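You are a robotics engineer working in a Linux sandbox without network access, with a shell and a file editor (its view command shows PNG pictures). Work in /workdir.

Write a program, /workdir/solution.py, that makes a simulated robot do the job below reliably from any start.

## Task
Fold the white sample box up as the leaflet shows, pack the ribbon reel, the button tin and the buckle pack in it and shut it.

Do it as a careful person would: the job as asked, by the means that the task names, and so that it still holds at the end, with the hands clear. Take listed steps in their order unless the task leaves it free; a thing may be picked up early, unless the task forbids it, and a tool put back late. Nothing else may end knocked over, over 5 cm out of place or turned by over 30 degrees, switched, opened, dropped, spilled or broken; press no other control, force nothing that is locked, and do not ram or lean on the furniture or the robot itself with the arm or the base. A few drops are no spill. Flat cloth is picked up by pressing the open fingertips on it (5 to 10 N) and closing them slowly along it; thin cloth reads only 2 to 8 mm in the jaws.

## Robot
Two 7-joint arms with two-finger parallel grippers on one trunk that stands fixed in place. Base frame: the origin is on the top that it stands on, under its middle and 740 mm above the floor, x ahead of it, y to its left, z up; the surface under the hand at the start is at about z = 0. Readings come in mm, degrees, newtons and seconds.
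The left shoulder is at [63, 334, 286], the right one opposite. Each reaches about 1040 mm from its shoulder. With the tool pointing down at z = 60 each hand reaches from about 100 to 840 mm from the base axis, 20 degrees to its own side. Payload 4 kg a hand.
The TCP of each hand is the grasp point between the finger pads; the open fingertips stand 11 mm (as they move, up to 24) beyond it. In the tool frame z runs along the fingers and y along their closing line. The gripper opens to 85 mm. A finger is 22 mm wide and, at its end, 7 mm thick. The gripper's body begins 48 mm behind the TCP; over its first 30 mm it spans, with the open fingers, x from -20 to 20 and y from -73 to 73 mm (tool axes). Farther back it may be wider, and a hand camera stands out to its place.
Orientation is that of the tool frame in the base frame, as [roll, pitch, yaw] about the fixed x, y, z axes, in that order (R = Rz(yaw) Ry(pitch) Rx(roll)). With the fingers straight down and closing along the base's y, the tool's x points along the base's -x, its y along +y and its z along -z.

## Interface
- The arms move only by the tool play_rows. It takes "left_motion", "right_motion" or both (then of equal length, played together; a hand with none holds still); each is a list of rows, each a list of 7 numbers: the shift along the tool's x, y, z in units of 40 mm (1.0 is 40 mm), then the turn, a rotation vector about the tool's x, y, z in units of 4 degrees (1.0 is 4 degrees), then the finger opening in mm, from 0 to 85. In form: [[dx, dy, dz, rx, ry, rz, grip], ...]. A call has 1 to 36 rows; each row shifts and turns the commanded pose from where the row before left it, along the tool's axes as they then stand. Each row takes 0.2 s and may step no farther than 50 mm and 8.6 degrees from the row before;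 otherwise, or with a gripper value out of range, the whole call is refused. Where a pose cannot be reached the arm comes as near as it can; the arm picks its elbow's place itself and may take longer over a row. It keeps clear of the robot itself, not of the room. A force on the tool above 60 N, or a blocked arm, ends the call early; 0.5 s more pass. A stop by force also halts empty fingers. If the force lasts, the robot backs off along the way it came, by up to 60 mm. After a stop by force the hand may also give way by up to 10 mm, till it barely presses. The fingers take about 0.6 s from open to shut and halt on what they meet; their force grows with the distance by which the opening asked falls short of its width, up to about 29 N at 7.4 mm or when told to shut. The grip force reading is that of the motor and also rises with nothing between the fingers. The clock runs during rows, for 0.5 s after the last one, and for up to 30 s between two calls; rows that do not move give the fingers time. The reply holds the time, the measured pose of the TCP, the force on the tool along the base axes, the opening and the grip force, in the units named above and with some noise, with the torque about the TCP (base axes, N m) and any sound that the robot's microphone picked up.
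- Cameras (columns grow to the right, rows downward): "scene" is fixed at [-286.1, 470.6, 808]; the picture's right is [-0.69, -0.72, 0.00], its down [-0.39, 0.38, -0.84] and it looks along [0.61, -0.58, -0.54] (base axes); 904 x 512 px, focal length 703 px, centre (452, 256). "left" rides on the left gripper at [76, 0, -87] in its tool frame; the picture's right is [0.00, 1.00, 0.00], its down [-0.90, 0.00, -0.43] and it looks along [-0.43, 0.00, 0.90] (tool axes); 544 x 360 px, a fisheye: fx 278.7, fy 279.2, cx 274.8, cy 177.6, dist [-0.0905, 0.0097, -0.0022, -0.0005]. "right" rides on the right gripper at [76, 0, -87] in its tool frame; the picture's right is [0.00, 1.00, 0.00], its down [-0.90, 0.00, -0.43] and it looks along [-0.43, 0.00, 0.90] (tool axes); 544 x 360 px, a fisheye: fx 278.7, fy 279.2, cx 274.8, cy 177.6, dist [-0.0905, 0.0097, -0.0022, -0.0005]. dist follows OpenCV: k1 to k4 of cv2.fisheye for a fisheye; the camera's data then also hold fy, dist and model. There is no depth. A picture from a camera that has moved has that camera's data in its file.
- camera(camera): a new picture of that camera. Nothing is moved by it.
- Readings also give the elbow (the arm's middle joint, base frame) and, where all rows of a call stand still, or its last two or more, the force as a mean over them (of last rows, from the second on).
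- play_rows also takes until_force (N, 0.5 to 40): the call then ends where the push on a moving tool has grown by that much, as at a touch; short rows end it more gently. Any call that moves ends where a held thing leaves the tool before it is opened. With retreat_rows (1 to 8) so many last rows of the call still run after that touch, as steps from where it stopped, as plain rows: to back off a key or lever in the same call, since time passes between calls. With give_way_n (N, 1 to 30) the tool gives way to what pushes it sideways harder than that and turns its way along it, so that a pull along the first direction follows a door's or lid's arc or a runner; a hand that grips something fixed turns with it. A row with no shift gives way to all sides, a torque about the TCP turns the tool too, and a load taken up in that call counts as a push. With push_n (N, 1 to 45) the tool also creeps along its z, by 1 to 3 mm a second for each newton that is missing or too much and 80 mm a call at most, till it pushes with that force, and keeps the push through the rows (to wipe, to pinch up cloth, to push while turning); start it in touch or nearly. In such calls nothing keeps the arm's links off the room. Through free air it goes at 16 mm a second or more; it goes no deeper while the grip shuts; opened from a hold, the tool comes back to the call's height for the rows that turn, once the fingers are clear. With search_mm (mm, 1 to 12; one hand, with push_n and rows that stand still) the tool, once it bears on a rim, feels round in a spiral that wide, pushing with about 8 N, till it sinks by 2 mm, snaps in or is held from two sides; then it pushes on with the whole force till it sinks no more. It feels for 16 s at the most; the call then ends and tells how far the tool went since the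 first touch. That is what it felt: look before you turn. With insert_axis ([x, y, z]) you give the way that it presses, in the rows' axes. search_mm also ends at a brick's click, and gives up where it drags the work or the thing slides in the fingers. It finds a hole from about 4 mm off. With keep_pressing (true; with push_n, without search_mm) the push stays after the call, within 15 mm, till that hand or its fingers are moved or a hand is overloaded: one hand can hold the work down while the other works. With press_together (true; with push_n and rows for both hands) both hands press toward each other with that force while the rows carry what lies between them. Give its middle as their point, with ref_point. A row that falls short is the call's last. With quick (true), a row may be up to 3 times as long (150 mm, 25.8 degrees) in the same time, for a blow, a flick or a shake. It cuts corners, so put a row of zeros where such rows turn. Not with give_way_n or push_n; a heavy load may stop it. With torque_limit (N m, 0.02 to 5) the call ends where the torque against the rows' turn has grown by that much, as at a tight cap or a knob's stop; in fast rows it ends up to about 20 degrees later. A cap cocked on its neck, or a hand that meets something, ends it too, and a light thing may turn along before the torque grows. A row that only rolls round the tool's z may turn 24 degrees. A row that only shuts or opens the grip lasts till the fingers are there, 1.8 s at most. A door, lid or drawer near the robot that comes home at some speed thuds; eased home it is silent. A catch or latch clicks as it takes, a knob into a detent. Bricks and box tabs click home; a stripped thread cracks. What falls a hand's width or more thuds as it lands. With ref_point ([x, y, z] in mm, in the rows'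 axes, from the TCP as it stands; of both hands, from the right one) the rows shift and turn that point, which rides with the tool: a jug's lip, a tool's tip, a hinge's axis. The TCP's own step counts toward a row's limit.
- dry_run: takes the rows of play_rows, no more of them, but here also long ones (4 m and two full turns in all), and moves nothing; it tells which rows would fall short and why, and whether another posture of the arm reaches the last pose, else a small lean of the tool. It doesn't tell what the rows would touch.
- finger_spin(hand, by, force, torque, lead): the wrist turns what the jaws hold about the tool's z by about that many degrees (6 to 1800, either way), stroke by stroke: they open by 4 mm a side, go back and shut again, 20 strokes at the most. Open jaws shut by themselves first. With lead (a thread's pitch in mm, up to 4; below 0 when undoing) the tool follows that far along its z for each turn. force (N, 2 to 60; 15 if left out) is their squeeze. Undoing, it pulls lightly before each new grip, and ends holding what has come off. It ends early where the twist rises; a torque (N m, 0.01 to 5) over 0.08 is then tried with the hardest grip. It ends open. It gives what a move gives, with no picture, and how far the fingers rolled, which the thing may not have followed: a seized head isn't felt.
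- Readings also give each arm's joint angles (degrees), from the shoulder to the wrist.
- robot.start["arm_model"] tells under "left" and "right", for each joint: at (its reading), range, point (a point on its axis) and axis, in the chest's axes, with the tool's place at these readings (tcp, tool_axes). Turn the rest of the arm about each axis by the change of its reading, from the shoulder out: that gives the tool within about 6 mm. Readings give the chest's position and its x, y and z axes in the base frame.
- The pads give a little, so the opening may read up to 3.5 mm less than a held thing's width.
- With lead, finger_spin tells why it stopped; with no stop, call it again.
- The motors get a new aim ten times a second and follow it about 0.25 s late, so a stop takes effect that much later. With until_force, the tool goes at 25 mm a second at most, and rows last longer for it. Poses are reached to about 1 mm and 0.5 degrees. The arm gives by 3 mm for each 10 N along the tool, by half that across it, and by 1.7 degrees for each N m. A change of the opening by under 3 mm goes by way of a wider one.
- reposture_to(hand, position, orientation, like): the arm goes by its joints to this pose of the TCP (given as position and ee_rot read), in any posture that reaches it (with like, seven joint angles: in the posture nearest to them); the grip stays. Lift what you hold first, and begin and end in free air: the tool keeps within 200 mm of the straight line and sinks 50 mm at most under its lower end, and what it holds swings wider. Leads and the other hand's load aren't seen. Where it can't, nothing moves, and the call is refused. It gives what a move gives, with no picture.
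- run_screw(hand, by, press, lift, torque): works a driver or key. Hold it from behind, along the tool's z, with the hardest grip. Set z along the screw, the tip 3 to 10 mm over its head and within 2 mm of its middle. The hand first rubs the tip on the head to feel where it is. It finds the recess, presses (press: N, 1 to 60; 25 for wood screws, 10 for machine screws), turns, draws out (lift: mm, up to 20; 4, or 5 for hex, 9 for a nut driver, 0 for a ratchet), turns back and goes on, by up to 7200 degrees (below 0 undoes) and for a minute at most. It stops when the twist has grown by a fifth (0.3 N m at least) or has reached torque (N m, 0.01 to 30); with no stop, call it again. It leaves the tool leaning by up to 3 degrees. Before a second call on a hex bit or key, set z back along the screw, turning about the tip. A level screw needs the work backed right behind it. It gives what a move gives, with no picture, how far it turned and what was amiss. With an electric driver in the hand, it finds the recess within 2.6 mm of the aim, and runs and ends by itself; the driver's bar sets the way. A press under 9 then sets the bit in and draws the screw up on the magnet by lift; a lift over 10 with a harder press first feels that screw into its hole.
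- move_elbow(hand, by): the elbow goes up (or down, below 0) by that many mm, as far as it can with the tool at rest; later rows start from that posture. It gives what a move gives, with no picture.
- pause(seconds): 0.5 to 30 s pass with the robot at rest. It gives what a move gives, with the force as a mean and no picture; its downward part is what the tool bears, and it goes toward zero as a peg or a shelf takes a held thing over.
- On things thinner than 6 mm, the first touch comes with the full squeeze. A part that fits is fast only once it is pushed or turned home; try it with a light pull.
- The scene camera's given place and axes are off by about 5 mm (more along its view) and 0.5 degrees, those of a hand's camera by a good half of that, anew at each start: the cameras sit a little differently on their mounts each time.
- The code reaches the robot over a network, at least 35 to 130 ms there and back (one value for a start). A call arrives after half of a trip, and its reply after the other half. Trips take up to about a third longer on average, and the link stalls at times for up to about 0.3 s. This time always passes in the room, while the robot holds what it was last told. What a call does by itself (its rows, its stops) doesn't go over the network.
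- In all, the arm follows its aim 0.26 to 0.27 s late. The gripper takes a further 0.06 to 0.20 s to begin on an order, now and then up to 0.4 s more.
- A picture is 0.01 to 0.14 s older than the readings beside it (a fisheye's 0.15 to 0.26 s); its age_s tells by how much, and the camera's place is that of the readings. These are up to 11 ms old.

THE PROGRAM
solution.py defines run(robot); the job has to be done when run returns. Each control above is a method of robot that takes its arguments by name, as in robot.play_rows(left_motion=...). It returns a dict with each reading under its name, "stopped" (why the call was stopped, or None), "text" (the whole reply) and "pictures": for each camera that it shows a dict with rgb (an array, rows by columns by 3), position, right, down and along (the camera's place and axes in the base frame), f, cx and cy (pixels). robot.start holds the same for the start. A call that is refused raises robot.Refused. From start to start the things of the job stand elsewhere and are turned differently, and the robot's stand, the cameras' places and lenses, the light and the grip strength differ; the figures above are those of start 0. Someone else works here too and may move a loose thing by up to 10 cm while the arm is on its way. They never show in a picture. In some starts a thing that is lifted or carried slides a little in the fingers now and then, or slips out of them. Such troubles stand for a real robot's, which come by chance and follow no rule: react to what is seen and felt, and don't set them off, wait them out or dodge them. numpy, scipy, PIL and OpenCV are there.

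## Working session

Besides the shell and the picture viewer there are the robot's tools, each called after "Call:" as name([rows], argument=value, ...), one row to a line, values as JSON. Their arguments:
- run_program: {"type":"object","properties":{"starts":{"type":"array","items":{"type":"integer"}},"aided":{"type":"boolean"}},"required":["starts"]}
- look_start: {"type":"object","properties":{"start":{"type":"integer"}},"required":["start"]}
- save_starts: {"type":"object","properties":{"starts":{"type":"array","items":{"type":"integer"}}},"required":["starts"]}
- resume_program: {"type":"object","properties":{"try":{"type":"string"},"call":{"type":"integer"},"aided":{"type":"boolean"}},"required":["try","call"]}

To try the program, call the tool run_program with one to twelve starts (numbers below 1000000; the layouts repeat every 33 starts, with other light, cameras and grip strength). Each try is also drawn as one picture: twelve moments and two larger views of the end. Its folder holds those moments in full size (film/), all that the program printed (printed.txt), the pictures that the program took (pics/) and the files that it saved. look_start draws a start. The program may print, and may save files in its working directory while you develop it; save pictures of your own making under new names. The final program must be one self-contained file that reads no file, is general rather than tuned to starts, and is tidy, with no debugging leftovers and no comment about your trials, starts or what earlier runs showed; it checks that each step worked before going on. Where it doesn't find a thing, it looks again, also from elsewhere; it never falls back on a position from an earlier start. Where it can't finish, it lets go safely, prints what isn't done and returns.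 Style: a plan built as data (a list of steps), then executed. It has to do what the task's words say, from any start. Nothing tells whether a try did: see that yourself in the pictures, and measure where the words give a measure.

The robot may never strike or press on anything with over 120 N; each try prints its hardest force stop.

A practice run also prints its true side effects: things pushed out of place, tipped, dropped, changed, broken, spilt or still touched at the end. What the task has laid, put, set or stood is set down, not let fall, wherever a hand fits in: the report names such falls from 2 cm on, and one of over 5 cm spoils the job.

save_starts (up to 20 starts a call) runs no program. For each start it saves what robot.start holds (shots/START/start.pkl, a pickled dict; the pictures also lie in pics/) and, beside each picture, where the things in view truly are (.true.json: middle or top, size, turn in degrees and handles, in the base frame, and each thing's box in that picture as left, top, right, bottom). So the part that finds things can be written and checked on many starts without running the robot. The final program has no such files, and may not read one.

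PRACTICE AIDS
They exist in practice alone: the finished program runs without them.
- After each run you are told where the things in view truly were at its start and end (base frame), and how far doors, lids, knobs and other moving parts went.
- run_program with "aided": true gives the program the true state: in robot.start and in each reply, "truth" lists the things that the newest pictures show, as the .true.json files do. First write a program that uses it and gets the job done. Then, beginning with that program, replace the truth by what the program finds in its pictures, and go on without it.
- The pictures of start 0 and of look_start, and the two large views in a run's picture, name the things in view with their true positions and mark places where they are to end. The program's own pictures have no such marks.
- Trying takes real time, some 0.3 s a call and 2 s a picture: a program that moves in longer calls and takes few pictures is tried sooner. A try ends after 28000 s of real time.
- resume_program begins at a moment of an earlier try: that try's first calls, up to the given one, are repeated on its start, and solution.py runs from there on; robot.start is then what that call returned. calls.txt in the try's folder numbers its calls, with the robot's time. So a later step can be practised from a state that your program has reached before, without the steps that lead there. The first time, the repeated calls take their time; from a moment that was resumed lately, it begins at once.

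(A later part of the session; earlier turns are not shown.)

```bash
cd /workdir; ls; ls dev; wc -l dev/*.py; cat dev/mk.sh; ls tmp | head -100
```

```text
dev
dev_bak_0810
dev_bak_1400
dev_bak_1630
dev_bak_1710
dev_bak_1830
dev_bak_1950
dev_bak_2100
dev_bak_2310
dev_bak_2355
dev_old
pics
runs
shots
solution.py
start0
tmp
a_core.py
arms.pkl
b_ways.py
c_job.py
d_sight.py
e1.py
e2.py
e3.py
e4.py
e_plan.py
ed.py
f_job.py
kin.py
last.sh
layouts.py
lg.sh
lib0.py
lib1.py
mk.sh
off.py
seg.sh
stages.py
states.py
u_curl.py
u_drag.py
u_lock.py
u_up.py
u_wings.py
vis.py
x1.py
x2.py
x3.py
x4.py
x5.py
x6.py
x7.py
x8.py
y1.py
y2.py
y3.py
y4.py
y5.py
y6.py
y7.py
y8.py
y9.py
z_dev.py
   580 dev/a_core.py
   236 dev/b_ways.py
   141 dev/c_job.py
   381 dev/d_sight.py
    26 dev/e1.py
    26 dev/e2.py
    29 dev/e3.py
    12 dev/e4.py
   258 dev/e_plan.py
    11 dev/ed.py
   665 dev/f_job.py
    38 dev/kin.py
    11 dev/layouts.py
    40 dev/lib0.py
    66 dev/lib1.py
    69 dev/off.py
    23 dev/stages.py
     9 dev/states.py
    17 dev/u_curl.py
    24 dev/u_drag.py
     1 dev/u_lock.py
    14 dev/u_up.py
     1 dev/u_wings.py
    17 dev/vis.py
    81 dev/x1.py
    13 dev/x2.py
    25 dev/x3.py
    89 dev/x4.py
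   105 dev/x5.py
    82 dev/x6.py
    20 dev/x7.py
    17 dev/x8.py
     9 dev/y1.py
    22 dev/y2.py
    25 dev/y3.py
    30 dev/y4.py
    24 dev/y5.py
    31 dev/y6.py
    42 dev/y7.py
    27 dev/y8.py
    26 dev/y9.py
   157 dev/z_dev.py
  3520 total
#!/bin/bash
# usage: mk.sh final | mk.sh [extra.py] [run_suffix@call ...]
cd /workdir
cat dev/a_core.py dev/d_sight.py dev/b_ways.py dev/e_plan.py dev/f_job.py > solution.py
if [ "$1" != final ]; then { cat dev/z_dev.py; echo; python3 dev/states.py "$@"; } >> solution.py; fi
python3 -c "import ast;ast.parse(open('solution.py').read())" && (python3 -m pyflakes solution.py 2>/dev/null | head); wc -c solution.py
b0.txt
bench.py
bench2.py
c1.py
c2.py
c3.py
col.png
col.py
col2.py
cs.py
cs2.py
cs3.py
ctx.sh
ed1.py
ed2.py
ed3.py
ed4.py
exp36.py
exp37.py
exp38.py
exp39.py
exp50.py
feas.py
final_097.py
folds.py
g.py
leaf.png
leaf.py
lf_100.pkl
lf_101.pkl
lf_102.pkl
lf_108.pkl
lf_109.pkl
lf_113.pkl
lf_116.pkl
lf_121.pkl
lf_128.pkl
lf_130.pkl
lf_131.pkl
lf_201.pkl
lf_204.pkl
lf_37.pkl
lf_39.pkl
lf_40.pkl
lf_41.pkl
lf_44.pkl
lf_45.pkl
lf_46.pkl
lf_47.pkl
lf_48.pkl
lf_51.pkl
lf_52.pkl
lf_53.pkl
lf_54.pkl
lf_56.pkl
lf_57.pkl
lf_59.pkl
lf_61.pkl
lf_62.pkl
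lf_63.pkl
lf_64.pkl
lf_65.pkl
lf_66.pkl
lf_67.pkl
lf_68.pkl
lf_69.pkl
lf_70.pkl
lf_71.pkl
lf_73.pkl
lf_74.pkl
lf_75.pkl
lf_76.pkl
lf_77.pkl
lf_78.pkl
lf_79.pkl
lf_80.pkl
lf_81.pkl
lf_82.pkl
lf_83.pkl
lf_84.pkl
lf_85.pkl
lf_86.pkl
lf_87.pkl
lf_88.pkl
lf_89.pkl
lf_90.pkl
lf_91.pkl
lf_92.pkl
lf_93.pkl
lf_94.pkl
lf_95.pkl
lf_96.pkl
lf_97.pkl
lf_98.pkl
lf_99.pkl
lk.py
ls1.py
lv.py
lv1.py
lv2.py
```

```bash
cd /workdir; cat dev/d_sight.py
```

```text
# ---------------------------------------------------------------- seeing

CAMERAS = HANDS + ("scene",)


class View:
    """A picture as planes of lightness and colour; what the robot itself hides is NaN in them."""

    def __init__(self, camera, data, balls):
        self.camera = camera
        self.position = vec(*data["position"])
        self.axes = np.array([data[key] for key in ("right", "down", "along")])
        self.focal, self.centre = vec(data["f"], data.get("fy", data["f"])), vec(data["cx"], data["cy"])
        self.lens = data.get("dist")
        rgb = data["rgb"].astype(np.float32)
        red, green, blue = np.log(cv2.GaussianBlur(rgb, (0, 0), 1.2) + 4).transpose(2, 0, 1)
        self.light = np.log(cv2.GaussianBlur(rgb, (0, 0), 0.6).mean(2) + 4)
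        self.green, self.warm, self.red = green - 0.58 * red - 0.42 * blue, red - blue, red - green
        self.plain = (np.maximum(red, green) < np.log(246)) & (self.light > np.log(60)) & (self.warm < 0.48)
        self.rays = self.cast_rays()
        self.hidden = self.covered(balls)
        self.light[self.hidden] = np.nan
        self.planes = {}

    def bent(self, angle):
        """How far from the middle, in focal lengths, a ray at this angle to the axis lands."""
        if self.lens is None:
            return np.tan(np.minimum(angle, 1.4))
        return angle * np.polyval([*self.lens[::-1], 1], np.minimum(angle, 1.3) ** 2)

    def cast_rays(self):
        """The directions of every third pixel."""
        height, width = self.light.shape
        flat = (np.mgrid[1:height:3, 1:width:3][::-1].transpose(1, 2, 0) - self.centre) / self.focal
        angles = np.linspace(0, 1.3, 200)
        angle = np.interp(np.linalg.norm(flat, axis=2), self.bent(angles), angles)[..., None]
        return np.dstack([np.sin(angle) * unit(flat + 1e-9), np.cos(angle)]) @ self.axes

    def in_full(self, mask):
        return cv2.resize(mask.astype(np.uint8), self.light.shape[::-1], interpolation=cv2.INTER_NEAREST) > 0

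    def covered(self, balls):
        to = balls[:, :3] - self.position
        grazing = (to ** 2).sum(1) - balls[:, 3] ** 2
        apart = grazing > 45 ** 2
        return self.in_full((self.rays @ to[apart].T > np.sqrt(grazing[apart])).any(2) | (self.rays @ self.axes[2] < cos(59)))

    def bare_table(self, room):
        """The pixels that would show the table if the box were not there."""
        heights = np.arange(0, min(self.position[2], 280), 35)
        points = self.position + np.multiply.outer(heights - self.position[2], self.rays / np.minimum(self.rays[..., 2:], -1e-3))
        return self.in_full((room.on_table(points[0]) > 8) & (room.look_up(room.space, points) > 15).all(0)) & ~self.hidden

    def project(self, points, error=np.zeros(6)):
        """Pixels of points; error is the shift and turn of the camera on its mount."""
        q = ((points - self.position) @ self.axes.T - error[:3]) @ turn(error[3:])
        off_axis = np.hypot(q[..., :1], q[..., 1:2]) + 1e-9
        return self.centre + self.focal * q[..., :2] / off_axis * self.bent(np.arctan2(off_axis, q[..., 2:]))

    @staticmethod
    def read(plane, pixels):
        return cv2.remap(plane, pixels.astype(np.float32), None, cv2.INTER_LINEAR, borderValue=np.nan)


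def mean_seen(values):
    return np.nansum(values, 0) / np.maximum(np.isfinite(values).sum(0), 1)


def level_grid(middle, cells, step, z=0.0):
    """Points (x, y, 3) of a level square with so many cells each way from its middle."""
    grid = np.mgrid[-cells:cells + 1, -cells:cells + 1, :1][..., 0].transpose(1, 2, 0) * float(step)
    return grid + vec(middle[0], middle[1], z)


def match(evidence, points, weights, middle, span, yaws, step):
    """The pose within span of middle at which the weighted points gather the most evidence, and how much."""
    cells, rim = int(span / step), int(np.hypot(points[:, 0], points[:, 1]).max() / step) + 1
    scores = np.zeros((len(yaws), 2 * cells + 1, 2 * cells + 1))
    for z in np.unique(points[:, 2]):
        layer = evidence(level_grid(middle, cells + rim, step, z)).astype(np.float32)
        here = points[:, 2] == z
        for score, yaw in zip(scores, yaws):
            kernel = np.zeros((2 * rim + 1, 2 * rim + 1), np.float32)
            np.add.at(kernel, tuple(np.round(points[here] @ spin(yaw).T / step).astype(int).T[:2] + rim), weights[here])
            score += cv2.matchTemplate(layer, kernel, cv2.TM_CCORR)
    k, i, j = np.unravel_index(scores.argmax(), scores.shape)
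    return vec(middle[0] + (i - cells) * step, middle[1] + (j - cells) * step, yaws[k]), scores.max()


def pattern(outlines, band, step, z=0.0, depth=None):
    """Points in a flat shape (to some depth) that weigh 1 in all, and points round it that weigh -1."""
    grid = level_grid((0, 0), int((max(abs(o).max() for o in outlines) + band) / step) + 1, step, z)
    filled = ndimage.binary_closing(np.any([inside(o, grid) for o in outlines], 0))
    core = filled & (ndimage.distance_transform_edt(filled) * step <= (depth or np.inf))
    ring = ~filled & (ndimage.distance_transform_edt(~filled) * step <= band)
    return grid[core | ring], (core / core.sum() - ring / ring.sum())[core | ring]


THINGS = {"ribbon reel": disc(52), "button tin": disc(50), "buckle pack": oblong(42, 75)}
COLOURED = {"ribbon reel": [disc(43)], "button tin": [disc(50)],
            "buckle pack": [oblong(42, 20) + vec(0, y) for y in (-27.5, 27.5)]}
CREASES = [name for name in PANELS if name != "floor"]


def card_rim(step=7):
    """For each panel, points along its edge as cut and the direction out of the panel at each."""
    rims = {}
    for name, (*_, outline) in PANELS.items():
        corners = np.c_[outline, np.full(len(outline), CARD / 2)]
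        points, outward = [], []
        for a, b in zip(corners, np.roll(corners, -1, 0)):
            run = along(a, b, step)[1:-1]
            normal = np.cross(unit(b - a), Z)
            points += [*run]
            outward += [normal * np.sign(normal @ (a - corners.mean(0)))] * len(run)
        rims[name] = np.array(points), np.array(outward)
    tabs = rims["inner"][0]
    tabs[(tabs[:, 1] == INNER_END) & (abs(abs(tabs[:, 0]) - 53) < 18), 1] -= 2.8
    return rims


RIMS = card_rim()


def pierced(outline, eye, rays):
    """Which of the rays from an eye pass through a panel; all in the panel's own frame."""
    corners = np.c_[outline, np.zeros(len(outline))]
    normals = np.cross(np.roll(corners, -1, 0) - corners, Z)
    normals = np.vstack([normals * np.sign(normals[0] @ (corners[0] - corners.mean(0))), -Z, Z])
    gaps = ((np.vstack([corners, 0 * Z, CARD * Z]) - eye) * normals).sum(1)
    rates = rays @ normals.T + 1e-9
    return np.where(rates < 0, gaps / rates, 0).max(1) < np.where(rates > 0, gaps / rates, np.inf).min(1)


class Sight:
    """Finds things in pictures.  It keeps an estimate, with its spread, of the box's pose, of the angles
    of its creases and of how each camera sits on its mount."""

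    def __init__(self):
        self.state = np.zeros(3 + len(CREASES) + 6 * len(CAMERAS))
        self.spread = np.diag(np.r_[np.full(3 + len(CREASES), 0.2), [1.6, 1.6, 3.6, 0.2, 0.2, 0.25] * 2, 6, 6, 10, 0.6, 0.6, 0.6] ** 2)
        self.table_green, self.room = {}, None

    @property
    def box(self):
        return self.state[:3].copy()

    @property
    def angles(self):
        return dict(zip(CREASES, self.state[3:]))

    @staticmethod
    def mount(camera):
        return 3 + len(CREASES) + 6 * CAMERAS.index(camera) + np.arange(6)

    def expect(self, index, value, doubt):
        self.state[index] = value
        self.spread[index, :] = self.spread[:, index] = 0
        self.spread[index, index] = np.square(doubt)

    def expect_box(self, pose, doubt):
        self.expect([0, 1, 2], pose, vec(doubt, doubt, doubt / 3))

    def expect_angle(self, name, angle, doubt):
        self.expect(3 + CREASES.index(name), angle, doubt)

    def learn_table_colour(self, views):
        """For each camera: the table is the greenest of the large, dull areas."""
        for camera in CAMERAS:
            green = np.concatenate([v.green[v.plain & ~v.hidden] for v in views if v.camera == camera])
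            counts, edges = np.histogram(green, 200, (-0.1, 0.1))
            counts = ndimage.gaussian_filter1d(counts.astype(float), 2)
            peaks = np.flatnonzero((counts == ndimage.maximum_filter1d(counts, 9)) & (counts > 0.2 * counts.max()))
            self.table_green[camera] = edges[peaks[-1]]

    def plane(self, view, kind):
        """How much each pixel looks like a kind of thing."""
        if kind not in view.planes:
            view.planes[kind] = np.where(view.hidden, np.nan, self.likeness(view, kind)).astype(np.float32)
        return view.planes[kind].copy()

    def likeness(self, view, kind):
        tint = view.green - self.table_green[view.camera]
        table = view.plain & (abs(tint) < 0.014) & ~view.hidden
        sample = table & (self.silhouette(view) == 0)
        usual, warmth = (np.median(view.light[sample]), np.median(view.warm[sample])) if sample.sum() > 2000 else (5.0, 0.25)
        table &= view.light < usual + 0.27
        if kind == "table":
            return table
        if kind == "anything":
            return np.ones_like(tint)
        if kind == "coloured":
            return (abs(tint) > 0.07) | (view.warm > warmth + 0.25)
        if kind in ("card", "paper"):
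            pale = (view.light > usual + (0.05 if kind == "card" else -0.2)) & (abs(tint) < 0.07)
            return 1.0 * (~table & pale & (view.warm < max(0.42, warmth + 0.2))) - table
        if kind == "covered table":
            signs = [(view.light - usual - 0.28) / 0.04, (-0.011 - tint) / 0.005, (view.warm - warmth - 0.13) / 0.05]
            return np.clip(np.max(signs, 0), -1, 1) * (view.light > usual - 1) * (view.bare_table(self.room) if self.room else 1)
        if kind == "board":
            value = np.clip((usual - view.light) / 0.3, -0.5, 1) + np.clip(tint / 0.025, -1, 1)
            return np.where((abs(tint) > 0.07) | (view.warm > 0.48), 1, value)
        if kind == "ribbon reel":
            return (view.red > 0.5) & (tint < -0.25) & (view.warm - view.red < 0.25)
        if kind == "button tin":
            return ndimage.binary_fill_holes((tint > 0.075) & (view.red < 0.03) & (abs(view.warm - 0.18) < 0.22))
        return (view.warm < -0.1) & (tint < -0.03)

    def pixels(self, view, points):
        return view.project(points, self.state[self.mount(view.camera)])

    def silhouette(self, view, angles=()):
        """Where the box should be in a view, with some of its creases at other angles."""
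        mask = np.zeros(view.light.shape, np.uint8)
        for name, (R, t) in panel_frames({**self.angles, **dict(angles)}).items():
            border = self.pixels(view, place(self.box, BORDERS[name] @ R.T + t))
            cv2.fillPoly(mask, [np.round(border * 8).astype(np.int32)], 1, shift=3)
        return mask

    def evidence(self, views, kind, at_box=None):
        """A function that tells how much points of the room look like a kind of thing in these views;
        at_box is what the box's own pixels are to count as."""
        planes = [self.plane(view, kind) for view in views]
        for view, plane in zip(views, planes if at_box is not None else []):
            plane[cv2.dilate(self.silhouette(view), np.ones((7, 7), np.uint8)) > view.hidden] = at_box
        return lambda points: mean_seen(np.array([v.read(plane, self.pixels(v, points)) for v, plane in zip(views, planes)]))

    def find_table(self, views):
        """The table's pose, with y toward either long edge."""
        evidence = self.evidence(views, "table")
        pose, _ = match(evidence, *pattern([TABLE], 80, 16), (0, 0), 800, np.arange(0, 180, 2.0), 16)
        return match(evidence, *pattern([TABLE], 24, 6, depth=24), pose, 42, pose[2] + np.arange(-3, 3.1, 0.5), 6)

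    def find_leaflet(self, views, table):
        """The pose of the middle of the leaflet's lower edge, with y the way that it leans."""
        points, weights = pattern([oblong(LEAFLET_W, 264)], 33, 11)
        height = np.round((points[:, 1] + 132) / 33) / 9
        points = points[:, :1] * X + (height + 1 / 18)[:, None] * LEAFLET_TOP
        points[:, 2] = np.maximum(points[:, 2], 0)
        evidence = self.evidence(views, "paper", -1)
        yaws = table[2] + np.r_[np.arange(-48, 49, 6), np.arange(132, 229, 6)]
        pose, _ = match(evidence, points, weights, table, 500, yaws, 12)
        return match(evidence, points, weights, pose, 25, pose[2] + np.arange(-6, 6.1, 1.5), 5)

    def find_blank(self, views, table):
        outlines = [panel[3] for panel in PANELS.values()]
        evidence = self.evidence(views, "card")
        pose, _ = match(evidence, *pattern(outlines, 24, 8, depth=40), table, 600, np.arange(0, 360, 4.0), 8)
        return match(evidence, *pattern(outlines, 12, 3, depth=12), pose, 24, pose[2] + np.arange(-4, 4.1), 3)

    def find_thing(self, views, name, middle, span, base, by_colour=True):
        """The pose of a trimming that rests at the height base, told by its colour or else by its outline."""
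        evidence = self.evidence(views, name) if by_colour else self.evidence(views, "covered table", -1)
        outlines, top, round_ = COLOURED[name] if by_colour else [THINGS[name]], base + THING_HEIGHT, len(THINGS[name]) > 4
        yaws = [0.0] if round_ else np.arange(0, 180, 12.0)
        pose, _ = match(evidence, *pattern(outlines, 20, 4, top), middle, span, yaws, 4)
        yaws = [0.0] if round_ else pose[2] + np.arange(-14, 15, 2)
        pose, score = match(evidence, *pattern(outlines, 8, 1, top - 6), pose, 14, yaws, 1)
        return pose, score if by_colour else score - 0.45

    def find_board(self, views, middle):
        return match(self.evidence(views, "board"), *pattern([BOARD], 12, 3, BOARD_HEIGHT, 18), middle, 120,
                     np.arange(0, 180, 2.0), 3)

    def find_clutter(self, views, table, board):
        """Points of the table where something coloured lies, other than on the board, and unseen ones next to them."""
        grid = place(table, level_grid((0, 0), 125, 6))
        bare, coloured, seen = (self.evidence(views, kind)(grid) for kind in ("table", "coloured", "anything"))
        elsewhere = (oblong_distance(BOARD, unplace(board, grid)) > 25) & (oblong_distance(TABLE, unplace(table, grid)) < 0)
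        covered = ndimage.binary_opening((coloured > bare + 0.1) & elsewhere, np.ones((7, 7)))
        return grid[ndimage.binary_dilation(covered, iterations=15, mask=(seen == 0) & elsewhere)]

    def outline(self, view):
        """Where the box's outline should run in a view: a function of the state that gives its points in
        the box frame, and the direction out of the box at each, in the picture."""
        eye, frames = unplace(self.box, view.position), panel_frames(self.angles)
        faces, ends, owners = [], [], []
        for name, (R, t) in frames.items():
            rim, outward = RIMS[name]
            sight = rim - (eye - t) @ R
            face = rim - CARD / 2 * np.sign(sight[:, 2] * (sight * outward).sum(1))[:, None] * Z
            past = unit(np.cross(sight, np.cross(outward, Z)))
            past *= np.sign((past * outward).sum(1))[:, None]
            faces.append(face)
            ends.append(np.array([face, face + np.cross(outward, Z), face + 0.4 * past]) @ R.T + t)
            owners += [name] * len(rim)
        ends = np.concatenate(ends, 1)
        at, ahead, out = self.pixels(view, place(self.box, ends))
        normal = unit((ahead - at)[:, ::-1] * vec(1, -1) + 1e-9)
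        normal *= np.sign((normal * (out - at)).sum(1))[:, None]
        beside = view.read(np.float32(self.silhouette(view)), at[:, None] + vec(-5, -3, 3.5, 6)[:, None] * normal[:, None])
        which = (beside[:, :2] > 0.5).all(1) & (beside[:, 2:] < 0.5).all(1)
        for name, (R, t) in frames.items():
            which[which] = ~pierced(PANELS[name][3], (eye - t) @ R, (ends[2, which] - eye) @ R)
        faces, owners = np.vstack(faces)[which], np.array(owners)[which]

        def points(state):
            return np.vstack([faces[owners == name] @ R.T + t for name, (R, t) in panel_frames(dict(zip(CREASES, state[3:]))).items()])
        return points, normal[which]

    def search(self, views, span):
        """Moves the estimate, by up to span, to where the outline best parts card from table."""
        planes = [self.plane(view, "covered table") for view in views]
        for step in (span / 12, span / 40):
            offsets = np.mgrid[-12:13, -12:13, -6:7].reshape(3, -1).T * vec(step, step, step / 3)
            poses, score = self.box + offsets, np.zeros(len(offsets))
            for view, plane in zip(views, planes):
                points, normal = self.outline(view)
                if len(normal):
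                    at = self.pixels(view, place_each(poses, points(self.state)[::3]))
                    across = (2 + 0.6 * step) * normal[::3]
                    score += np.nansum(view.read(plane, at - across) - view.read(plane, at + across), 1)
            self.expect_box(poses[score.argmax()], 1.5 * step)

    def favours(self, views, angles, rather_than):
        """From -1 to 1: how much better one set of angles than another explains the views."""
        votes = []
        for view in views:
            sign = self.silhouette(view, angles).astype(int) - self.silhouette(view, rather_than)
            clear = cv2.erode(np.uint8(sign != 0), np.ones((5, 5), np.uint8)) > view.hidden
            votes.append((sign * self.plane(view, "covered table"))[clear])
        votes = np.concatenate(votes)
        return votes.sum() / (np.count_nonzero(votes) + 200)

    def likeliest(self, views, candidates):
        """Of some sets of the creases' angles, the one that best parts card from table; or none, if none is
        clearly better than the estimate."""
        planes = [np.nan_to_num(self.plane(view, "covered table")) for view in views] if candidates else []

        def score(angles):
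            return sum(np.vdot(self.silhouette(view, angles), plane) for view, plane in zip(views, planes)) + 100 * (not angles)
        return max([{}, *candidates], key=score)

    def edges(self, view, reach):
        """Measures across the outline for a step in lightness that parts card from table.  Gives the offsets
        found, how they change with the state, and how many places were in view."""
        points, normal = self.outline(view)
        if not len(normal):
            return np.zeros(0), np.zeros((0, len(self.state))), 0

        def pixels(state):
            return view.project(place(state[:3], points(state)), state[self.mount(view.camera)])
        at = pixels(self.state)
        steps = np.arange(-reach - 5, reach + 5.1, 0.5)
        across = at[:, None] + steps[:, None] * normal[:, None]
        lines = np.exp(view.read(view.light, across[:, 6:-6]))
        seen = np.isfinite(lines).all(1)
        lines = np.nan_to_num(lines, nan=1.0)
        covered = np.nan_to_num(view.read(self.plane(view, "covered table"), across))
        parting = np.clip(ndimage.correlate1d(covered, np.repeat([1, 0, -1], (7, 3, 7)) / 14, 1)[:, 8:-8], 0, 1)
        fall, steps = (lines[:, :-4] - lines[:, 4:]) / lines.max(1, keepdims=True), steps[8:-8]
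        merit = np.sqrt(abs(fall)) * np.where(fall > 0, 1, parting) * (0.3 + parting)
        best = (merit * (1 - 0.5 * (steps / (reach + 1)) ** 2))[:, 2:-2].argmax(1) + 2
        peak = np.take_along_axis(fall, best[:, None] + np.arange(-2, 3), 1)
        peak *= np.sign(peak[:, 2:3])
        _, slope, curve = np.polynomial.polynomial.polyfit(np.linspace(-1, 1, 5), peak.T, 2)
        summit = -slope / np.minimum(2 * curve, -1e-6)
        offset = steps[best] + summit
        good = seen & (peak[:, 2] > 0.05) & (abs(summit) < 0.8) & (lines.min(1) > 40)
        slopes = np.zeros((len(at), len(self.state)))
        for i in np.r_[:3 + len(CREASES), self.mount(view.camera)]:
            slopes[:, i] = ((pixels(self.state + 0.1 * np.eye(len(self.state))[i]) - at) * normal).sum(1) / 0.1
        return offset[good], slopes[good], seen.sum()

    def fit(self, views):
        """Improves the estimate by the box's outline in these views.  Gives the share of the outline that
        agrees with it, and how many places of it were in view."""
        before, belief = self.state.copy(), np.linalg.inv(self.spread)
        for reach, scale in ((10, 4.0), (6, 2.0), (4, 1.0), (3, 0.7)):
            offsets, slopes, counts = zip(*[self.edges(view, reach) for view in views])
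            offsets, slopes, change = np.concatenate(offsets), np.vstack(slopes), np.zeros(len(before))
            for _ in range(6):
                misfit = offsets - slopes @ change
                weighted = slopes.T / (1 + (misfit / scale) ** 2) ** 2 / (2.5 * scale) ** 2
                knowledge = belief + weighted @ slopes
                change = np.linalg.solve(knowledge, weighted @ offsets + belief @ (before - self.state))
            self.state += change
        self.spread = np.linalg.inv(knowledge)
        return (abs(misfit) < 1.5).sum() / max(sum(counts), 1), sum(counts)
```

```bash
cd /workdir; sed -n 1,330p dev/f_job.py
```

```text
# ---------------------------------------------------------------- the job

class Moved(Exception):
    """Something is not where it was; the step has to be thought over."""


def posed(frame, run, by=np.zeros(3)):
    """Poses of a frame that lies on the table, in the base frame."""
    return [(place(frame, p) + by, spin(frame[2]) @ R, gap) for p, R, gap in run]


def way_start(frame, way):
    return posed(frame, [way.start])[0]


class Job:
    def __init__(self, robot):
        self.arms, self.sight, self.room = Arms(robot), Sight(), None
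        self.angles, self.loose, self.packed, self.fallen = {}, {}, {}, set()
        self.held, self.tried, self.origin, self.placed = None, None, None, False
        self.states, self.poorest = (), 0.4

    @property
    def box(self):
        return self.sight.box

    def run_of(self, way, *names, by=np.zeros(3)):
        return posed(self.box, [pose for name in names for pose in way.runs[name]], by)

    def toward(self, direction):
        return spin(self.box[2]) @ direction

    def obstacles(self, but=None):
        """Points of the card and of the trimmings that lie about."""
        return np.vstack([place(self.box, card_points(self.angles))]
                         + [thing_points(name, *where) for name, where in self.loose.items() if name != but])

    # ------------------------------------------------------------ looking

    def views(self, cameras=CAMERAS):
        time.sleep(0.4)
        return [View(camera, self.arms.picture(camera), self.arms.balls()) for camera in cameras]

    def look_round(self, radius, height, rolls):
        """Views from high up, all round each hand."""
        arms, views = self.arms, []
        for hand in HANDS:
            arms.rise(hand, radius, height)
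        for hand in HANDS:
            for roll in rolls if arms.chart(hand)[5] < 0 else rolls[::-1]:
                arms.play(hand, arms.thin_out(hand, [arms.chart(hand), np.r_[arms.chart(hand)[:5], roll]]))
                views += self.views([hand])
        return views + self.views(["scene"])

    def survey(self):
        """Finds the table and what is on it."""
        sight, views = self.sight, []
        for look, enough in (((380, 750, (-120, 0, 120)), 1), ((420, 690, (-160, -60, 60, 160)), 0.7)):
            views += self.look_round(*look)
            sight.learn_table_colour(views)
            table, table_score = sight.find_table(views)
            blank, blank_score = sight.find_blank(views, table)
            sight.expect_box(blank, 10)
            sight.fit(views)
            leaflet, leaflet_score = sight.find_leaflet(views, table)
            things = {name: sight.find_thing(views, name, table, 750, BOARD_HEIGHT) for name in THINGS}
            if min(table_score / 0.25, blank_score / 0.6, leaflet_score / 0.6, *(s / 0.35 for _, s in things.values())) > enough:
                break
        else:
            raise Trouble("the box, the leaflet or a trimming is not to be seen")
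        table[2] += 180 * (cos(leaflet[2] - table[2]) < 0)
        board, _ = sight.find_board(views, np.mean([pose for pose, _ in things.values()], 0))
        self.room = sight.room = Room(table, leaflet, board, sight.find_clutter(views, table, board))
        self.loose = {name: (pose, BOARD_HEIGHT) for name, (pose, _) in things.items()}

    def expect(self, pose, doubt, angles):
        self.sight.expect_box(pose, doubt)
        for name, angle in angles.items():
            self.sight.expect_angle(name, angle, 12 if angle < -20 else 4)

    def allow_for(self, step, unsure=True):
        """Lets the next looks weigh the states that a step may have left the card in.  When a step is tried
        again, a poorer fit will do, as a camera close to the card magnifies each misfit."""
        self.states = step.states if unsure else ()
        self.poorest = 0.4 - 0.04 * min(step.troubles, 2)

    def fit(self, views, doubt):
        """Fits the box and its springy creases to the views.  Gives how well it fits, and the creases' angles."""
        sight = self.sight
        angles = self.angles | sight.likeliest(views, self.states)
        self.expect(self.box, doubt, angles)
        share, count = sight.fit(views)
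        return share * (count > 30), angles

    def recognise(self, views, doubt, span):
        """Fits the box where it should be and, unless that fits very well, within span of there.  A poorer fit
        will do where the box seems not to have moved; with none, all stays as it was."""
        sight, fits = self.sight, []
        self.expect(self.box, doubt, self.angles)
        state, spread = sight.state.copy(), sight.spread.copy()
        for reach in (0, 15, span):
            if reach:
                sight.search(views, reach)
            share, angles = self.fit(views, 5 if reach else doubt)
            stayed = np.linalg.norm((self.box - state[:3]) * vec(1, 1, 3)) < 2 * doubt
            fits.append((share + 0.03 * (not reach), share > (self.poorest if stayed else 0.52), angles, sight.state, sight.spread))
            sight.state, sight.spread = state.copy(), spread.copy()
            if share > 0.72:
                break
        _, enough, *estimate = max(fits, key=lambda fit: fit[0])
        if enough:
            self.angles, sight.state, sight.spread = estimate
        return enough

    def locate(self, doubt=4):
        """Measures where the box is from where the hands are."""
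        if not self.recognise(self.views(), doubt, 30 if self.held else 120):
            raise Trouble("the box is not to be seen as it should be")

    def confirm(self):
        """Looks at the box once more before a hand goes down to it."""
        before = self.box
        self.locate()
        if np.linalg.norm((self.box - before) * vec(1, 1, 4)) > 18:
            raise Moved

    def check(self, step, felt):
        """Looks whether the card stands as the step should leave it.  If it was felt to bend, less will do."""
        views, undone = self.views(), {name: self.angles.get(name, 0) for name in step.result}
        if self.sight.favours(views, step.result, undone) < (-0.5 if felt else 0.1):
            raise Trouble(f"the {step.name} has not stayed where it should")
        self.angles.update(step.result)
        self.recognise(views, 4, 30)

    def overview(self, middle):
        """Views of a place from both hands, held high over it as far as they get there."""
        self.let_go()
        views = []
        for hand in HANDS:
            self.park(hand, facing=middle)
            views += self.views([hand])
        return views + self.views(["scene"])

    def find_box(self):
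        """Looks for the box from above, in ever wider bounds and with other guesses at its lid.  Tells whether it was seen."""
        known = self.angles
        for span in (120, 120, 300):
            views = self.overview(self.box)
            for guess in [{}] + [state for state in self.states if "lid" in state][15::18]:
                self.angles = known | guess
                if self.recognise(views, 8, span):
                    return True
        self.angles = known
        return False

    def find_thing(self, name, views, span):
        """Measures anew where a trimming lies and tells whether it was seen.  One that fell may lie upside down."""
        for by_colour in (True, False) if name in self.fallen else (True,):
            pose, base = self.loose[name]
            for _ in range(2):
                pose, score = self.sight.find_thing(views, name, pose, span, base, by_colour)
                assumed, base = base, self.ground_at(pose)
                if score < 0.35 or base == assumed:
                    break
            if score >= 0.35:
                self.loose[name] = pose, base
                return True
        return False

    def ground_at(self, pose):
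        point = pose * vec(1, 1, 0)
        if oblong_distance(BOARD, unplace(self.room.board, point)) < 0:
            return BOARD_HEIGHT
        return CARD if oblong_distance(PANELS["floor"][3], unplace(self.box, point)) < 0 else 0.0

    # ------------------------------------------------------------ getting about

    def go(self, hand, p, R, gap, margin=22):
        """Brings a hand to a pose through free air."""
        arms = self.arms
        for behind in (0, 0, 100):
            route = arms.route(hand, p, R, gap, self.room, self.obstacles(arms.carried), margin, behind)
            if route:
                break
            if not (self.held and self.held[0] != hand):
                direct = arms.thin_out(hand, [arms.chart(hand), to_chart(hand, p[None], R[None])[0]])
                self.park(other(hand), arm_balls(hand, [(*pose, gap) for pose in direct[::-3]]))
        else:
            raise Barred(f"there is no free path for the {hand} hand")
        if not arms.travel(hand, [(*pose, gap) for pose in route]):
            raise Trouble(f"the {hand} hand was stopped on its way")
        arms.reach(hand, p, R, 3)

    def hover(self, hand, pose, up=90, margin=22):
        """Brings a hand as far above a pose as it gets with ease, for its camera to look."""
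        p, R, gap = pose
        others = self.arms.centres(other(hand))
        ways = [Way((up - h) / 25, at=[(p + h * Z, R, gap)]) for h in np.linspace(0, up, 4)]
        free = [way.start for _, way, balls in rate(hand, ways, np.zeros(3), self.room)
                if ball_gap(balls, ARM_RADII, others, ARM_RADII)[0] > 25]
        self.go(hand, *(free[0] if free else pose), margin)

    def park(self, hand, keep_off=np.zeros((0, 3)), facing=None):
        """Takes a hand up, out of the way of the other arm and of these balls, or to where it sees a place."""
        arms = self.arms
        here = arms.chart(hand)
        rolls = [np.clip(here[5], -120, 120)] if facing is None else (-135, -45, 45, 135)
        C = np.array(list(product(range(-160, 161, 10), (300, 380, 460, 540), (610, 700), [0], [0], rolls)))
        P, R = from_chart(hand, C)
        joints, elbow, _ = posture(hand, P, R)
        balls = arm_centres(hand, hand_centres(P, R, arms.gap[hand]), elbow)
        others = np.vstack([arms.centres(other(hand))[0], keep_off.reshape(-1, 3)])
        cost = (np.linalg.norm((C - here) * CHART_SCALE, axis=1) / 200 + shortfall(joints, 30)
                + shortfall(self.room.clearance(balls) - 25, 40) + 3 * shortfall(ball_gap(balls, ARM_RADII, others, ARM_RADII) - 30, 110))
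        if facing is not None:
            cost += np.linalg.norm((P - 170 * R[:, :, 0] - facing)[:, :2], axis=1) / 25 + arms.random.uniform(0, 3, len(C))
        for i in np.argsort(cost)[:8]:
            route = np.isfinite(cost[i]) and arms.route(hand, P[i], R[i], arms.gap[hand], self.room, self.obstacles())
            if route and arms.travel(hand, route):
                return

    def make_room(self, hand, poses, also=np.zeros((0, 3))):
        """Parks the other hand if it is where this one has to go, or where the box will pass."""
        balls, others = arm_balls(hand, poses), self.arms.centres(other(hand))
        if ball_gap(others, ARM_RADII, balls, ARM_RADII)[0] < 60 or len(also) and ball_gap(others, ARM_RADII, also, [0])[0] < 40:
            self.park(other(hand), balls)

    def let_go(self):
        """The pressing hand aims well below the table, so it rises straight until it is free."""
        if self.held:
            hand, self.held = self.held[0], None
            p, R = self.arms.pose(hand)
            self.arms.shift(hand, 38 * Z)
            self.arms.play(hand, [(p - 45 * R[:, 2], R)])

    def come_down(self, hand, way):
        """Puts the shut fingers on the card."""
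        self.hover(hand, way_start(self.box, way), 60)
        self.confirm()
        above, (p, R, _) = self.run_of(way, "down")
        self.arms.move(hand, [above])
        self.arms.reach(hand, p + 12 * Z, R, 1.5)
        if not self.arms.touch(hand, -20 * Z) or abs(self.arms.pose(hand)[0][2] - p[2]) > 6:
            raise Trouble("the card is not felt where it should be")
        self.held = hand, way

    def hold(self, hand, way, force):
        """Presses the card down and keeps it so."""
        arms = self.arms
        self.come_down(hand, way)
        for force in (force, 0.75 * force, 0.55 * force):
            blocked = arms.stay(hand, 4, push=-force * Z, keep_pressing=True)
            for _ in range(3):
                aside = arms.force(hand) * vec(1, 1, 0)
                if not blocked and np.linalg.norm(aside) > 2.5:
                    blocked = arms.shift(hand, 0.6 * aside, push=-force * Z, keep_pressing=True)
            if not blocked:
                return
            way.cost += 1
        raise Trouble("the box can't be held down")

    def begin(self, step, force=38):
        """Picks the hands and a way, holds the box down and brings the working hand to the way's start.
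        Where the holding arm would bar its path, the working hand goes first."""
        _, hand, way, hold = choose(step, self.box, self.room, self.held)
        self.tried = hold
        if self.held != (other(hand), hold):
            self.let_go()
            self.make_room(other(hand), self.run_of(hold, "down"))
            self.hold(other(hand), hold, force)
        try:
            self.hover(hand, way_start(self.box, way))
        except Barred:
            way.cost += 1
            self.let_go()
            self.hover(hand, way_start(self.box, way), 30)
            self.hold(other(hand), hold, force)
            self.hover(hand, way_start(self.box, way), 30)
        self.confirm()
        self.tried = way
        if not self.arms.can_follow(hand, self.run_of(way, *way.runs)):
            raise Trouble(f"the {hand} hand would fall short")
        self.arms.move(hand, [way_start(self.box, way)])
        return hand, way

    # ------------------------------------------------------------ sliding the box

    def slide(self, legs):
        arms = self.arms
        self.let_go()
        for hand, grip, path in legs:
            swept = place_each(path, raised(self.angles)[::5]).reshape(-1, 3)
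            self.make_room(hand, [posed(pose, grip.runs["down"])[k] for pose in path for k in (0, 1)], swept)
            if grip.start[2] == 0:
                self.drag(hand, grip, path)
                return
            self.hover(hand, way_start(self.box, grip))
            self.confirm()
            above, at = self.run_of(grip, "down")
            arms.reach(hand, *above[:2], 1.5)
            if arms.play(hand, [at], until_force=5):
                raise Trouble("the fingers don't get round the wall")
            if not 0.8 < arms.close(hand) < 16:
                raise Trouble("the wall is not in the fingers")
            fading = np.clip(1 - np.arange(len(path)) / min(4, len(path) - 1), 0, 1)
            path = path + fading[:, None] * (self.box - path[0])
            for part in np.array_split(path[1:], len(path) // 12 + 1):
                poses = [(*posed(pose, grip.runs["down"])[1][:2], 0) for pose in part]
                stopped = arms.play(hand, poses)
                p, R = arms.pose(hand)
                yaw = part[-1, 2] + wrap(bearing((R @ grip.R[-1].T)[:, 0]) - part[-1, 2])
                self.sight.expect_box(p * vec(1, 1, 0) - spin(yaw) @ grip.P[-1] * vec(1, 1, 0) + yaw * Z, 5)
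                if stopped or np.linalg.norm(arms.force(hand)[:2]) > 10:
                    raise Trouble("the box catches on something")
            arms.set_gap(hand, 30)
            arms.shift(hand, 60 * Z)
            self.locate(6)

    def drag(self, hand, grip, path):
        """Moves the flat blank by pressing on it; it follows the finger by about three quarters."""
        self.come_down(hand, grip)
        self.arms.stay(hand, 3, push=-22 * Z)
        for move in np.diff(path, axis=0):
            self.arms.shift(hand, move / 0.77, step=10, push=-22 * Z)
        self.let_go()
        self.sight.expect_box(self.box + path[-1] - path[0], 10)
        self.find_box()
```

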